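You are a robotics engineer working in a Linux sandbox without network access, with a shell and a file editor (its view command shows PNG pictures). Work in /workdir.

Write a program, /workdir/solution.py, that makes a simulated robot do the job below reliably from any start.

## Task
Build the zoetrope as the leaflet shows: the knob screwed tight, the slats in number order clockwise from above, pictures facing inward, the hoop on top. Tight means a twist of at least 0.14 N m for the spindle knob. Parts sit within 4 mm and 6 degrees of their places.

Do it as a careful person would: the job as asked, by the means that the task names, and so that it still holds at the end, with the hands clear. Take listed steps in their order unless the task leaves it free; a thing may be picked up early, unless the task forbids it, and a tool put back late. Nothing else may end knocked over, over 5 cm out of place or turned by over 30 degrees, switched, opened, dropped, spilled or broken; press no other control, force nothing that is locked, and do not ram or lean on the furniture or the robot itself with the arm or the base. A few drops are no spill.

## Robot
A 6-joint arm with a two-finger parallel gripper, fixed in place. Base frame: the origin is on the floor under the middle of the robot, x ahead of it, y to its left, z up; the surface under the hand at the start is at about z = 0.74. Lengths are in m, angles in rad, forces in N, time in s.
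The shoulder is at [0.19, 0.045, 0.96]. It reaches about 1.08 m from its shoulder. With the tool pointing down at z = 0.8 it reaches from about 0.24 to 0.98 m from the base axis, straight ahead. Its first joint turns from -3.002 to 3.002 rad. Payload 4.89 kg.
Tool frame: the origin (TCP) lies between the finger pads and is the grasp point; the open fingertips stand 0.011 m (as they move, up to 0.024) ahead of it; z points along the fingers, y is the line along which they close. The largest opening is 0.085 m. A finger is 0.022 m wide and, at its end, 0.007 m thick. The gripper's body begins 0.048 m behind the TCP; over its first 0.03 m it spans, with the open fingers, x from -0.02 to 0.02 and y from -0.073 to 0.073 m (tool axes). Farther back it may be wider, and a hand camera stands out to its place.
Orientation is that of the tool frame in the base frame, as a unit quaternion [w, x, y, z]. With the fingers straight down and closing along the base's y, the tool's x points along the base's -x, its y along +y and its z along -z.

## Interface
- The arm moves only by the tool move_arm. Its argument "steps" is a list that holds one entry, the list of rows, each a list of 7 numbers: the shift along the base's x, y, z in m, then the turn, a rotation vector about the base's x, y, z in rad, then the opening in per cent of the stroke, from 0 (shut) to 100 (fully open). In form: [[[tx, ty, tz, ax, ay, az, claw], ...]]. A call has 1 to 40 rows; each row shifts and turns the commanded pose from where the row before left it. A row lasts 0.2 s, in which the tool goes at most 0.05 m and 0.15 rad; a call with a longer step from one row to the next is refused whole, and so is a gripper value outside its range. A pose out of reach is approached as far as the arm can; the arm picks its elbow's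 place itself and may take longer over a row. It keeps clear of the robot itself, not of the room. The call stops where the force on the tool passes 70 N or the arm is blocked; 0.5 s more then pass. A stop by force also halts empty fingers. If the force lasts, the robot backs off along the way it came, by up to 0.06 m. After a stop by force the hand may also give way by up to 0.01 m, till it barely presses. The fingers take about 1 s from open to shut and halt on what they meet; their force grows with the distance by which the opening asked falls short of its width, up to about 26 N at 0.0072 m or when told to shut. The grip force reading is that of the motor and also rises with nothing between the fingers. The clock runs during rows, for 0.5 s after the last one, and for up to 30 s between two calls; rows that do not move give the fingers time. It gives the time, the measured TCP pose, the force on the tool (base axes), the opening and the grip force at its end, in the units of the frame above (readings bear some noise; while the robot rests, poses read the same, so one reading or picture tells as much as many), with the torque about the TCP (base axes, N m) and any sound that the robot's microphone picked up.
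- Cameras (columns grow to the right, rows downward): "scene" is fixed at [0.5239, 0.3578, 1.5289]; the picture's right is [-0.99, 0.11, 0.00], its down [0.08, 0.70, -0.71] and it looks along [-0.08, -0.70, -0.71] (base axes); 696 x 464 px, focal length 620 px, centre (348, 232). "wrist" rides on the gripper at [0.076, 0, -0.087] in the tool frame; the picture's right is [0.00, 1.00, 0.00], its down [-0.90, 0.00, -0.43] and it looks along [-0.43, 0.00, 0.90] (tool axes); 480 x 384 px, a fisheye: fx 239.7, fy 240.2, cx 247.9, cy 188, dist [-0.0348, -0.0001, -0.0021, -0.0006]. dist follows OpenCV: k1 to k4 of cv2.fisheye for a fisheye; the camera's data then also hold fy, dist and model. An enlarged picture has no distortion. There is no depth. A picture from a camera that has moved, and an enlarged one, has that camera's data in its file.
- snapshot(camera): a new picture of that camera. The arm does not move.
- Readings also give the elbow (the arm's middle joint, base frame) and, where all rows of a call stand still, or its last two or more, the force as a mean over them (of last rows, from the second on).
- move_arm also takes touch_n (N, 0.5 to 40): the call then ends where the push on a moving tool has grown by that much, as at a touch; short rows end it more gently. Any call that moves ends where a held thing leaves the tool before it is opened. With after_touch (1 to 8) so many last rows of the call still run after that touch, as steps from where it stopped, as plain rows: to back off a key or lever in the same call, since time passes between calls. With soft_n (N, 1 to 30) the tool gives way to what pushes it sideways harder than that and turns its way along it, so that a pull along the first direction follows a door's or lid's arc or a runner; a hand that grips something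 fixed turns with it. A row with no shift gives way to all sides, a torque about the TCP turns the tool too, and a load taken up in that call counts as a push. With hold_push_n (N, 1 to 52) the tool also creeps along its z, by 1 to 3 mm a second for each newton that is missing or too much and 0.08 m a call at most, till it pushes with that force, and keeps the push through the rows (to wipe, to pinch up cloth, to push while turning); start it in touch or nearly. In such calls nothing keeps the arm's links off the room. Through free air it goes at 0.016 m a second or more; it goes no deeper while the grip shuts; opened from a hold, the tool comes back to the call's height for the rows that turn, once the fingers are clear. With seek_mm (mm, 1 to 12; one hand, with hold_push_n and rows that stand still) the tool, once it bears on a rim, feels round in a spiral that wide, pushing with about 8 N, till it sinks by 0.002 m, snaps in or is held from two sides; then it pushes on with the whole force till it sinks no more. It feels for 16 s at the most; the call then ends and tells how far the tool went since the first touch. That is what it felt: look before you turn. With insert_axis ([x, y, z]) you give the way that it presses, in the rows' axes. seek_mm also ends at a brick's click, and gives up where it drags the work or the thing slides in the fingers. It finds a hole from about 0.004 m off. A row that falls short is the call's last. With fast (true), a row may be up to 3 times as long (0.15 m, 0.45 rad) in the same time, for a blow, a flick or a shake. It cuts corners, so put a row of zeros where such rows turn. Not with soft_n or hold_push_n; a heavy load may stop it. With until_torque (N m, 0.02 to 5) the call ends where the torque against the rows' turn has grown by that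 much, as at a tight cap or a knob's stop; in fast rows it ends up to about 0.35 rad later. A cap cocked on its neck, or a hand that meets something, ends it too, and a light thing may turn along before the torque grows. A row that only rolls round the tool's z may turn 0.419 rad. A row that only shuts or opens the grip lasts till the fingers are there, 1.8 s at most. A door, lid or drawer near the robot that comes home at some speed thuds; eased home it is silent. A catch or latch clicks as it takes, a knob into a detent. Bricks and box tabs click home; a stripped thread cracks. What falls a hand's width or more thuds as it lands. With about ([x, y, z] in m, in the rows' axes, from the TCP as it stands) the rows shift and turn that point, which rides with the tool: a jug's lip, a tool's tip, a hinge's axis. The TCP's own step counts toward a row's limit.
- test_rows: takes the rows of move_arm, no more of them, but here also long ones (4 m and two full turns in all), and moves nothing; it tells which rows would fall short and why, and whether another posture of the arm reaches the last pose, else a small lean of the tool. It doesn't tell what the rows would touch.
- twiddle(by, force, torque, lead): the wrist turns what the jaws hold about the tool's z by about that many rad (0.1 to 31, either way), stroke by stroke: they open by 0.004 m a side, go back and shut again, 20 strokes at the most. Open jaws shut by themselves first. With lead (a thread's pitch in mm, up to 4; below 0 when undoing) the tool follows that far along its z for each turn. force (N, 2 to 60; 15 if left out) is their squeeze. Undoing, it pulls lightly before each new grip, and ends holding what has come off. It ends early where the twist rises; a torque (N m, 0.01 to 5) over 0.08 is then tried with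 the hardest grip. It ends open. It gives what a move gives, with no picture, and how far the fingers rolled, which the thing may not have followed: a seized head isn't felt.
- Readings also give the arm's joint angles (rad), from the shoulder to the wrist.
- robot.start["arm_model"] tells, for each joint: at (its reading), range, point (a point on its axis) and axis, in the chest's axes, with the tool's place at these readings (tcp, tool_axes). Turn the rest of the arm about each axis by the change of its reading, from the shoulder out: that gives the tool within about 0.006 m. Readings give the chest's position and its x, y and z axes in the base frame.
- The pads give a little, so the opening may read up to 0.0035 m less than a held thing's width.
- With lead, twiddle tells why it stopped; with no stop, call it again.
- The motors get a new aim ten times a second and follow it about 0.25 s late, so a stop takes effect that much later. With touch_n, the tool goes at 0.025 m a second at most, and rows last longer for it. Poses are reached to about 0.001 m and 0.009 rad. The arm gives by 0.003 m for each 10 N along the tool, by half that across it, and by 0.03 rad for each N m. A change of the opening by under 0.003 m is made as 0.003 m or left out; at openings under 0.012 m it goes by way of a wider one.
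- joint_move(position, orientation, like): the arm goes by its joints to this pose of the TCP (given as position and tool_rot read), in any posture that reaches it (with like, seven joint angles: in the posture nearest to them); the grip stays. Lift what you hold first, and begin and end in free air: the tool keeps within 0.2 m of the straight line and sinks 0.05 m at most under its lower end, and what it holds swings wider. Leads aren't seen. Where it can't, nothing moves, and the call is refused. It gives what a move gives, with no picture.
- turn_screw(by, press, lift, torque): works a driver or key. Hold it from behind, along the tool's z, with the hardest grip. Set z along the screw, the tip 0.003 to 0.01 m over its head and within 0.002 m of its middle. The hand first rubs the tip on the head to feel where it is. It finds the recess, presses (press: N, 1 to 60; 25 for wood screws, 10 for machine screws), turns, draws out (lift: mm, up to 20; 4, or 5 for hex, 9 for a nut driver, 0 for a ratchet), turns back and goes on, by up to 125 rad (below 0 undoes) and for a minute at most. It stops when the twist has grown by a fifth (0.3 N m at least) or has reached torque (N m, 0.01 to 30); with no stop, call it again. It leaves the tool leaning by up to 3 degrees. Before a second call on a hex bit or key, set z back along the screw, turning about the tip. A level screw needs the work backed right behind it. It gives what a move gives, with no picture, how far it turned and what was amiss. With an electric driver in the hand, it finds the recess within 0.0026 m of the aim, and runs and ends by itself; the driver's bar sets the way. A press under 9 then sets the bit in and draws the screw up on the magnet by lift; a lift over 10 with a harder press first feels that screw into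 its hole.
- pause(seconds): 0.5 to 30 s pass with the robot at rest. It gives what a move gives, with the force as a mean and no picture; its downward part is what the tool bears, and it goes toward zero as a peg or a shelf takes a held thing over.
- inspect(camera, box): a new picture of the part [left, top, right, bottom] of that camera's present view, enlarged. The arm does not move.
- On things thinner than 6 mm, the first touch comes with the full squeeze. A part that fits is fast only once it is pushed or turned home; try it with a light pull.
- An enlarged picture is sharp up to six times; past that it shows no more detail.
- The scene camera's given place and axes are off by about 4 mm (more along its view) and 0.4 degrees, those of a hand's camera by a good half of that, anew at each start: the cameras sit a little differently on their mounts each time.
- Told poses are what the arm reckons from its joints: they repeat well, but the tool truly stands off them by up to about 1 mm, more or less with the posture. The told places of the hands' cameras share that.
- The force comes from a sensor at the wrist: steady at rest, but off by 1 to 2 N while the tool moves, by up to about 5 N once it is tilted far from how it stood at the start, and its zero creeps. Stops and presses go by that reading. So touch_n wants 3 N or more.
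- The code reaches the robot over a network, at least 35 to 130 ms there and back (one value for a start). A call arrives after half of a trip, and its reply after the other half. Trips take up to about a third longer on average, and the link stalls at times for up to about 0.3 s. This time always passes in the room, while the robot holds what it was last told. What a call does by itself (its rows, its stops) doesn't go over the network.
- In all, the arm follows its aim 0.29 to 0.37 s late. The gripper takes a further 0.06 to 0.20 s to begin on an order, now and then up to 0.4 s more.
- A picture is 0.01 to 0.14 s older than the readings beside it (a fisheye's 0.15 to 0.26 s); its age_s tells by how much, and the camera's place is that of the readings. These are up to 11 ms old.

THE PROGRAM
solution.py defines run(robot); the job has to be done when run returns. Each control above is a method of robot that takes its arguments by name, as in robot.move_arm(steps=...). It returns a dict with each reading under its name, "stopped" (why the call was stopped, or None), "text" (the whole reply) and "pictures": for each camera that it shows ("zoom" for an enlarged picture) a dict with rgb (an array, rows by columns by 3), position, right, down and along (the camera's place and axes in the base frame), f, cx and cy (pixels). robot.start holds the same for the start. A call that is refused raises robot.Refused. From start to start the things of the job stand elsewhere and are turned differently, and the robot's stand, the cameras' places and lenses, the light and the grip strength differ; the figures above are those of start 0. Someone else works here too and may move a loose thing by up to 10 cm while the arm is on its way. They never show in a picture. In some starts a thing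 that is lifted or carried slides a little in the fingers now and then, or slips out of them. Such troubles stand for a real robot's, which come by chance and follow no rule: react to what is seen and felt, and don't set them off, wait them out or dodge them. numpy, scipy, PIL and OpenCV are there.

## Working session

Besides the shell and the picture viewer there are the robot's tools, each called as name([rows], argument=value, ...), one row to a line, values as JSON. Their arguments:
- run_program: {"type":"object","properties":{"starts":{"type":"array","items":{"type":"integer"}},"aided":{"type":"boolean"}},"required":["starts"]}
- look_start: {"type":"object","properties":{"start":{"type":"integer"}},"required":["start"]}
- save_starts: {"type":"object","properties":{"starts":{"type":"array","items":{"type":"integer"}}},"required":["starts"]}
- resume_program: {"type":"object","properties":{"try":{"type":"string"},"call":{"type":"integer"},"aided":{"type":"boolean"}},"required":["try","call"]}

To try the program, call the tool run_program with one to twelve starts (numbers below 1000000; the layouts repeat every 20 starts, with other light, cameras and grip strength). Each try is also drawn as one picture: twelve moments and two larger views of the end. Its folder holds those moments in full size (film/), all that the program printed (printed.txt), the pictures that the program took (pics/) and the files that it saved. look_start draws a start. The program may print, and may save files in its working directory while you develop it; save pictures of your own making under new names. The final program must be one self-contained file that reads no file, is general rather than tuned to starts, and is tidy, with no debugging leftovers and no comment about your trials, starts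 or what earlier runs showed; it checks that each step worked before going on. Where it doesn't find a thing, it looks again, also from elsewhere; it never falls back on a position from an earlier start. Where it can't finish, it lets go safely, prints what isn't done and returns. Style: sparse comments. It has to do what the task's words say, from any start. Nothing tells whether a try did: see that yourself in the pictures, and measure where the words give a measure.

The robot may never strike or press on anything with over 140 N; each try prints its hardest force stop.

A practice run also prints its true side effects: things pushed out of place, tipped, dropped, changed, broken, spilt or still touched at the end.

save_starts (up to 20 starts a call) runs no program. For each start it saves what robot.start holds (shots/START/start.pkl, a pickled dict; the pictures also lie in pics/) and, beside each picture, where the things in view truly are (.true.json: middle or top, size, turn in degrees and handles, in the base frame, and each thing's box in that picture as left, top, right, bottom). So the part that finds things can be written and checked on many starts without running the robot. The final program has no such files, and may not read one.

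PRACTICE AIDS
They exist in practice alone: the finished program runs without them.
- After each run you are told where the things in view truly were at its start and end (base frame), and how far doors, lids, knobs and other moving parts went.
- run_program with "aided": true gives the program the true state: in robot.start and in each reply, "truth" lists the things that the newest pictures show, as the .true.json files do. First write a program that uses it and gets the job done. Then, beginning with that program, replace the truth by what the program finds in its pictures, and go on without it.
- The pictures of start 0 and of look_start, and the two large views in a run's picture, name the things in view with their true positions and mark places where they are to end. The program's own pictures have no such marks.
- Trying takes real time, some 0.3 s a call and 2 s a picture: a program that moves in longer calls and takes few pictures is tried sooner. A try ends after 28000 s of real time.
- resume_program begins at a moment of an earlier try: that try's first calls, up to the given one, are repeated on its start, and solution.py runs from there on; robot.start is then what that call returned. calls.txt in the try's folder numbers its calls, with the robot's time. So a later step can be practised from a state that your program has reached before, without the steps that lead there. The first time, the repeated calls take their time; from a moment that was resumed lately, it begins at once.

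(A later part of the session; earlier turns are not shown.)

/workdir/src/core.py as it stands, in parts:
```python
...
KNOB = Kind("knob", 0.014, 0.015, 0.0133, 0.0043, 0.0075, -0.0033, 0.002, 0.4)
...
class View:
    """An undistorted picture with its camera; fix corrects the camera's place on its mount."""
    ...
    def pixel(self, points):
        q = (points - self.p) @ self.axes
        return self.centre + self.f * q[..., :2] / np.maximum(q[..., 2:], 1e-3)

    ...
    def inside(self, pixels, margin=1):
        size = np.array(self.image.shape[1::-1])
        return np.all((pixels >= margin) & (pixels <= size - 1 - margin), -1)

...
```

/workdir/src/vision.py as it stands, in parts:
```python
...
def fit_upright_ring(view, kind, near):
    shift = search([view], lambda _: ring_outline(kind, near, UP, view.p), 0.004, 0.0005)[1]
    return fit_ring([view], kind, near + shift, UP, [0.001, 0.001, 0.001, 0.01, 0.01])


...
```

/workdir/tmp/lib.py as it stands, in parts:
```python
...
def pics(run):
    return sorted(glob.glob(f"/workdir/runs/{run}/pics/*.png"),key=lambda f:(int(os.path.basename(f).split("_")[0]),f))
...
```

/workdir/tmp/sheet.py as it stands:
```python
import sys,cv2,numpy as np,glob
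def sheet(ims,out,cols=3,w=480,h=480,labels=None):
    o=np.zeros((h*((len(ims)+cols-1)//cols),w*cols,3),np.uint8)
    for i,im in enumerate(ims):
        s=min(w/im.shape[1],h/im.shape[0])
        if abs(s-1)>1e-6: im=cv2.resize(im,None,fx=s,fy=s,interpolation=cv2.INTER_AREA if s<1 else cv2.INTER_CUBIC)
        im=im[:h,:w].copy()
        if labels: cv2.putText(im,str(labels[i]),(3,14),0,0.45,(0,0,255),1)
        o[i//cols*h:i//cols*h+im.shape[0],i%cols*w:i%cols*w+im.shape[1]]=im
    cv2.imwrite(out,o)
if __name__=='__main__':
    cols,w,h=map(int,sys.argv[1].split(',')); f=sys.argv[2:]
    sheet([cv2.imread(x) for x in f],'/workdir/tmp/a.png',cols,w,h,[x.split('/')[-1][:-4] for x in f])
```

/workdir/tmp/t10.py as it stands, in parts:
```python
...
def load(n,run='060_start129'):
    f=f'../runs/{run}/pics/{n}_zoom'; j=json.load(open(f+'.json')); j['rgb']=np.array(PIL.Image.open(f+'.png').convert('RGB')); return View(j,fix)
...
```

```bash
cd /workdir/tmp && cat > t12.py <<'E'
from lib import *
for run,xy in (('062_start122',(0.368,-0.445)),('062_start99',(0.402,-0.411)),('062_start149',(0.262,-0.481))):
    zooms=[f for f in pics(run) if 'zoom' in f and 185<int(os.path.basename(f).split('_')[0])<330]
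    for f in zooms:
        j=json.load(open(f[:-4]+'.json')); j['rgb']=np.array(PIL.Image.open(f).convert('RGB')); v=View(j)
        if not v.inside(v.pixel(np.array([*xy,.855])),30): continue
        seen,_,share=max((fit_upright_ring(v,KNOB,np.array([*xy,z])) for z in (0.847,0.851,0.855,0.859,0.863)),key=lambda f:f[2])
        if share>0.45: print(run,os.path.basename(f),'middle',np.round(seen,4),round(share,2))
E
python3 t12.py; cd ..; python3 tmp/sheet.py 4,400,360 runs/062_start122/pics/{197,216,219,222}_zoom.png
```

```text
062_start122 216_zoom.png middle [ 0.3681 -0.444   0.8498] 0.76
062_start122 238_zoom.png middle [ 0.3658 -0.4431  0.8528] 0.68
062_start122 264_zoom.png middle [ 0.365  -0.4435  0.8534] 0.69
062_start122 291_zoom.png middle [ 0.3653 -0.4436  0.8527] 0.69
062_start122 316_zoom.png middle [ 0.3652 -0.4434  0.8533] 0.69
062_start99 216_zoom.png middle [ 0.4016 -0.4084  0.8476] 0.67
062_start99 219_zoom.png middle [ 0.4003 -0.4096  0.8483] 0.77
062_start99 241_zoom.png middle [ 0.3998 -0.4081  0.851 ] 0.67
062_start99 268_zoom.png middle [ 0.3993 -0.408   0.8522] 0.7
062_start99 295_zoom.png middle [ 0.4    -0.4082  0.8509] 0.7
062_start99 321_zoom.png middle [ 0.3994 -0.408   0.8515] 0.68
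062_start149 221_zoom.png middle [ 0.2611 -0.4804  0.8489] 0.73
062_start149 243_zoom.png middle [ 0.2587 -0.4792  0.8532] 0.71
062_start149 270_zoom.png middle [ 0.2582 -0.4797  0.8529] 0.69
062_start149 293_zoom.png middle [ 0.2587 -0.4797  0.8525] 0.71
062_start149 320_zoom.png middle [ 0.2586 -0.4797  0.8527] 0.71
```

View /workdir/tmp/a.png

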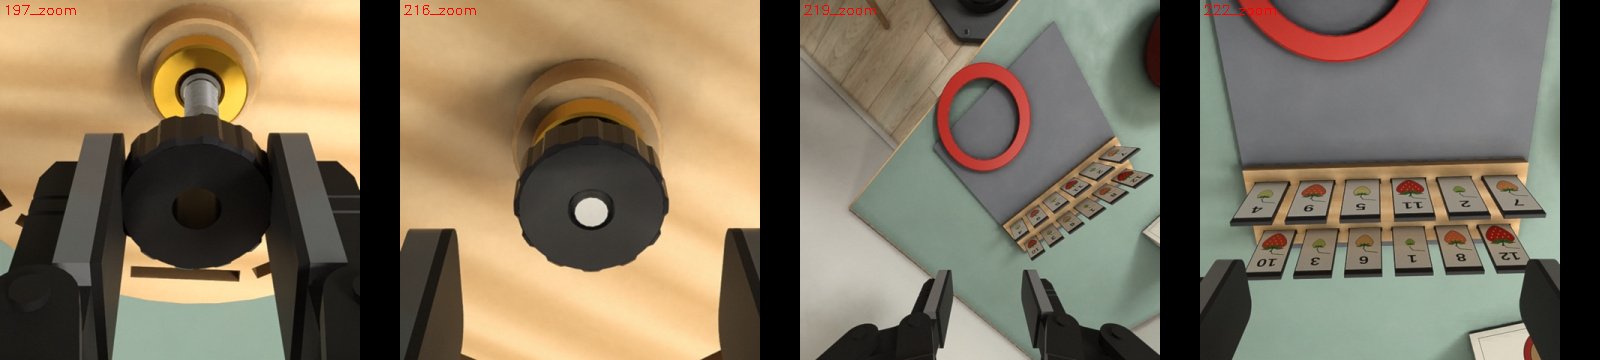

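```bash
cd /workdir && for d in runs/*; do [ -f $d/solution.py ] || continue; dev=$(grep -c 'note(' $d/solution.py); echo "$d dev=$dev calls=$(wc -l < $d/calls.txt) | $(head -1 $d/calls.txt | cut -c1-50) | $(tail -1 $d/printed.txt 2>/dev/null | cut -c1-70)"; done | tail -110; cmp solution.py runs/064_start124/solution.py && echo 'solution.py = the tried file'
```

```text
runs/003_start8 dev=0 calls=10 | 1 0.1 s inspect | ['Refused', 'start']
runs/004_start8 dev=0 calls=30 | 1 1.1 s move_arm | go [ 0.139  -0.6466  0.8996] -> [ 0.1391 -0.6464  0.8997] rot err [0. 
runs/005_start8 dev=0 calls=42 | 1 2.9 s move_arm | go [-0.015 -0.603  0.88 ] -> [ 9.000e-04 -5.967e-01  9.302e-01] rot er
runs/006_start8 dev=0 calls=88 | 1 2.7 s move_arm | chest axes: [[1.0, 0.0, 0.0], [0.0, 1.0, 0.0], [0.0, 0.0, 1.0]]
runs/007_start8 dev=0 calls=109 | 1 2.3 s move_arm | knob bottom 0.8439 342.3 ['stopped', 'text', 'clock', 'position', 'too
runs/008_start8 dev=0 calls=111 | 1 2.3 s move_arm | KeyError: 'wrist'
runs/009_start8 dev=0 calls=160 | 1 2.3 s move_arm | t 223.3377537727356
runs/010_start15 dev=0 calls=30 | 1 1.9 s move_arm | 58.96675753593445
runs/010_start16 dev=0 calls=30 | 1 2.2 s move_arm | 59.53854417800903
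runs/010_start4 dev=0 calls=32 | 1 2.2 s move_arm | 63.53398036956787
runs/010_start7 dev=0 calls=32 | 1 2.7 s move_arm | 65.46310138702393
runs/011_start22 dev=0 calls=26 | 1 1.8 s move_arm | 55.08865475654602
runs/011_start24 dev=0 calls=28 | 1 1.8 s move_arm | 63.03035283088684
runs/011_start25 dev=0 calls=26 | 1 1.2 s move_arm | 51.420900106430054
runs/011_start26 dev=0 calls=26 | 1 1.8 s move_arm | 55.468928813934326
runs/011_start29 dev=0 calls=24 | 1 1.8 s move_arm | 48.93481135368347
runs/011_start30 dev=0 calls=26 | 1 1.8 s move_arm | 55.48805069923401
runs/011_start31 dev=0 calls=24 | 1 2.0 s move_arm | 49.57260060310364
runs/011_start33 dev=0 calls=24 | 1 2.2 s move_arm | 53.25453495979309
runs/011_start34 dev=0 calls=24 | 1 2.9 s move_arm | 52.03841304779053
runs/011_start37 dev=0 calls=26 | 1 1.7 s move_arm | 57.09739446640015
runs/011_start38 dev=0 calls=24 | 1 1.0 s move_arm | 44.34156894683838
runs/011_start39 dev=0 calls=24 | 1 2.4 s move_arm | 55.372936487197876
runs/012_start25 dev=0 calls=2 | 1 0.0 s test_rows | chest axes: [[1.0, 0.0002, 0.0], [-0.0002, 1.0, 0.0], [0.0, 0.0, 1.0]]
runs/012_start38 dev=0 calls=2 | 1 0.1 s test_rows | chest axes: [[1.0, 0.0, 0.0], [0.0, 1.0, 0.0], [0.0, 0.0, 1.0]]
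runs/013_start0 dev=0 calls=19 | 1 2.0 s move_arm | chest axes: [[1.0, 0.0, 0.0], [0.0, 1.0, 0.0], [0.0, 0.0, 1.0]]
runs/014_start0 dev=0 calls=12 | 1 1.6 s move_arm | True -0.0435 [2.4 2.5 3. ]
runs/015_start0 dev=28 calls=190 | 1 0.0 s snapshot | The zoetrope is built.
runs/016_start1 dev=32 calls=172 | 1 0.1 s snapshot | The zoetrope is built.
runs/017_start1 dev=31 calls=215 | 1 0.1 s snapshot | The zoetrope is built.
runs/018_start42 dev=31 calls=448 | 1 0.1 s snapshot | The zoetrope is built.
runs/018_start44 dev=31 calls=602 | 1 0.1 s snapshot | The zoetrope is built.
runs/018_start55 dev=31 calls=387 | 1 0.0 s snapshot | Not done: slat 10, slat 11, slat 12, the hoop
runs/019_start42 dev=2 calls=21 | 1 1.8 s move_arm | 0.08 4 px [-0.21 -0.07] mm [-0.08 -0.03] 0.0 0.0 0.198 [0.1 0.  0.1] [
runs/020_start41 dev=33 calls=401 | 1 0.1 s snapshot | The zoetrope is built.
runs/020_start43 dev=33 calls=373 | 1 0.0 s snapshot | The zoetrope is built.
runs/020_start49 dev=33 calls=418 | 1 0.1 s snapshot | The zoetrope is built.
runs/021_start43 dev=41 calls=781 | 1 0.0 s snapshot | Not done: the full round of slats, the hoop
runs/022_start43 dev=41 calls=435 | 1 0.0 s snapshot | limit
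runs/023_start43 dev=42 calls=418 | 1 0.0 s snapshot | limit
runs/024_start49 dev=42 calls=241 | 1 1.7 s move_arm | 19 +++... +++..+ 
runs/025_start43 dev=42 calls=543 | 1 0.0 s snapshot | limit
runs/026_start43 dev=44 calls=393 | 1 0.0 s snapshot | KeyError: 'middle'
runs/027_start43 dev=44 calls=465 | 1 0.0 s snapshot | The zoetrope is built.
runs/028_start43 dev=42 calls=633 | 1 0.0 s snapshot | limit
runs/029_start43 dev=42 calls=823 | 1 0.0 s snapshot | The zoetrope is built.
runs/030_start65 dev=42 calls=547 | 1 0.1 s snapshot | The zoetrope is built.
runs/030_start71 dev=42 calls=516 | 1 0.1 s snapshot | The zoetrope is built.
runs/031_start60 dev=43 calls=217 | 1 0.1 s snapshot | The zoetrope is built.
runs/031_start66 dev=43 calls=212 | 1 0.1 s snapshot | The zoetrope is built.
runs/031_start67 dev=43 calls=236 | 1 0.0 s snapshot | The zoetrope is built.
runs/031_start68 dev=43 calls=177 | 1 0.1 s snapshot | The zoetrope is built.
runs/031_start70 dev=43 calls=238 | 1 0.2 s snapshot | The zoetrope is built.
runs/031_start73 dev=43 calls=171 | 1 0.0 s snapshot | The zoetrope is built.
runs/032_start84 dev=0 calls=811 | 1 0.1 s snapshot | The zoetrope is built.
runs/032_start96 dev=0 calls=535 | 1 0.0 s snapshot | The zoetrope is built.
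runs/033_start84 dev=44 calls=371 | 1 0.1 s snapshot | limit
runs/034_start84 dev=44 calls=481 | 1 0.1 s snapshot | limit
runs/035_start84 dev=44 calls=531 | 1 0.1 s snapshot | The zoetrope is built.
runs/036_start84 dev=45 calls=447 | 1 0.1 s snapshot | The zoetrope is built.
runs/037_start71 dev=45 calls=847 | 1 0.1 s snapshot | Not done: hoop 0.09, hoop 0.04
runs/038_start109 dev=44 calls=449 | 1 0.1 s snapshot | Not done: the drum floor, the upper collar, the knob, reading the slat
runs/038_start110 dev=44 calls=238 | 1 0.1 s snapshot | Not done: the upper collar, the knob, reading the slats' numbers, slat
runs/038_start114 dev=44 calls=581 | 1 0.1 s snapshot | The zoetrope is built.
runs/038_start115 dev=44 calls=511 | 1 0.1 s snapshot | The zoetrope is built.
runs/039_start103 dev=45 calls=597 | 1 0.1 s snapshot | The zoetrope is built.
runs/039_start109 dev=45 calls=7360 | 1 0.1 s snapshot | Not done: the full round of slats, the hoop
runs/039_start110 dev=45 calls=512 | 1 0.1 s snapshot | The zoetrope is built.
runs/039_start112 dev=45 calls=858 | 1 0.0 s snapshot | The zoetrope is built.
runs/040_start109 dev=45 calls=8 | 1 0.1 s test_rows | 3.141592653589793 2.2 lean 0.6292036732051036 wrist -0.217359939145600
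runs/041_start109 dev=45 calls=218 | 1 0.1 s test_rows | [[0.0, -0.82], [0.06, -0.76], [0.15, -0.66], [0.04, -0.86], [0.1, -0.7
runs/042_start129 dev=45 calls=996 | 1 0.0 s snapshot | Not done: the full round of slats, the hoop
runs/043_start129 dev=45 calls=42 | 1 0.1 s test_rows | -1.8 ['0.61B', '0.68B', '0.68B', '0.68B', '0.68B', '0.68B']
runs/044_start129 dev=45 calls=1538 | 1 0.0 s snapshot | Not done: the full round of slats
runs/045_start129 dev=47 calls=458 | 1 0.0 s snapshot | Not done: trial
runs/046_start129 dev=47 calls=588 | 1 0.0 s snapshot | limit
runs/047_start129 dev=45 calls=1040 | 1 0.1 s test_rows | 1 lean -0.57 -0.078 6f+ 7f+ 0f- 8f+ 9f+ 1f+ 10f+ 2f+ 54
runs/048_start129 dev=45 calls=108 | 1 0.0 s test_rows | 17 11 +(-1.41) +(-1.37) R3(-1.35) | +(-1.41) +(-1.37) | +(-1.63) +(-1.
runs/049_start129 dev=45 calls=532 | 1 0.1 s test_rows | 17 lean -0.47 -0.076 6f-+ 7f++ 0f-- 8f++ 1f-- 9f++ 2f-- 10f++ 219
runs/050_start129 dev=45 calls=60 | 1 0.0 s test_rows | 15 10 + + + + (-1.74) | + + + + (-1.83) | + + + + (-1.90) |
runs/051_start129 dev=45 calls=52 | 1 0.1 s test_rows | 0.87 7 -0.7 [ 0.072 -0.821  0.834] True ['+', '+']
runs/052_start129 dev=45 calls=1688 | 1 0.0 s snapshot | limit
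runs/053_start80 dev=0 calls=503 | 1 0.1 s snapshot | The zoetrope is built.
runs/053_start97 dev=0 calls=779 | 1 0.1 s snapshot | The zoetrope is built.
runs/054_start81 dev=0 calls=510 | 1 0.1 s snapshot | The zoetrope is built.
runs/054_start82 dev=0 calls=1157 | 1 0.1 s snapshot | Not done: the full round of slats, the hoop
runs/054_start86 dev=0 calls=518 | 1 0.1 s snapshot | The zoetrope is built.
runs/054_start89 dev=0 calls=360 | 1 0.1 s snapshot | Not done: finding the parts, the column, the lower collar, the bearing
runs/056_start89 dev=45 calls=2 | 1 0.1 s test_rows | chest axes: [[1.0, 0.0, 0.0], [0.0, 1.0, 0.0], [0.0, 0.0, 1.0]]
runs/057_start203 dev=45 calls=37 | 1 4.1 s joint_move | The zoetrope is built.
runs/057_start229 dev=45 calls=33 | 1 3.6 s joint_move | The zoetrope is built.
runs/058_start129 dev=45 calls=448 | 1 0.0 s snapshot | limit
runs/059_start87 dev=0 calls=553 | 1 0.1 s snapshot | The zoetrope is built.
runs/059_start88 dev=0 calls=509 | 1 0.1 s snapshot | The zoetrope is built.
runs/059_start93 dev=0 calls=3573 | 1 0.1 s snapshot | Not done: the full round of slats, the hoop
runs/059_start98 dev=0 calls=537 | 1 0.1 s snapshot | The zoetrope is built.
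runs/060_start129 dev=48 calls=518 | 1 0.0 s snapshot | limit
runs/061_start129 dev=48 calls=383 | 1 0.0 s snapshot | The zoetrope is built.
runs/062_start122 dev=0 calls=508 | 1 0.1 s snapshot | The zoetrope is built.
runs/062_start133 dev=0 calls=532 | 1 0.1 s snapshot | The zoetrope is built.
runs/062_start149 dev=0 calls=532 | 1 0.1 s snapshot | The zoetrope is built.
runs/062_start99 dev=0 calls=510 | 1 0.1 s snapshot | The zoetrope is built.
runs/063_start83 dev=0 calls=519 | 1 0.1 s snapshot | The zoetrope is built.
runs/063_start85 dev=0 calls=569 | 1 0.1 s snapshot | The zoetrope is built.
runs/063_start90 dev=0 calls=630 | 1 0.1 s snapshot | The zoetrope is built.
runs/063_start91 dev=0 calls=550 | 1 0.1 s snapshot | The zoetrope is built.
runs/064_start124 dev=0 calls=558 | 1 0.0 s snapshot | The zoetrope is built.
runs/064_start92 dev=0 calls=609 | 1 0.1 s snapshot | The zoetrope is built.
runs/064_start94 dev=0 calls=506 | 1 0.1 s snapshot | The zoetrope is built.
runs/064_start95 dev=0 calls=524 | 1 0.2 s snapshot | The zoetrope is built.
solution.py = the tried file
```

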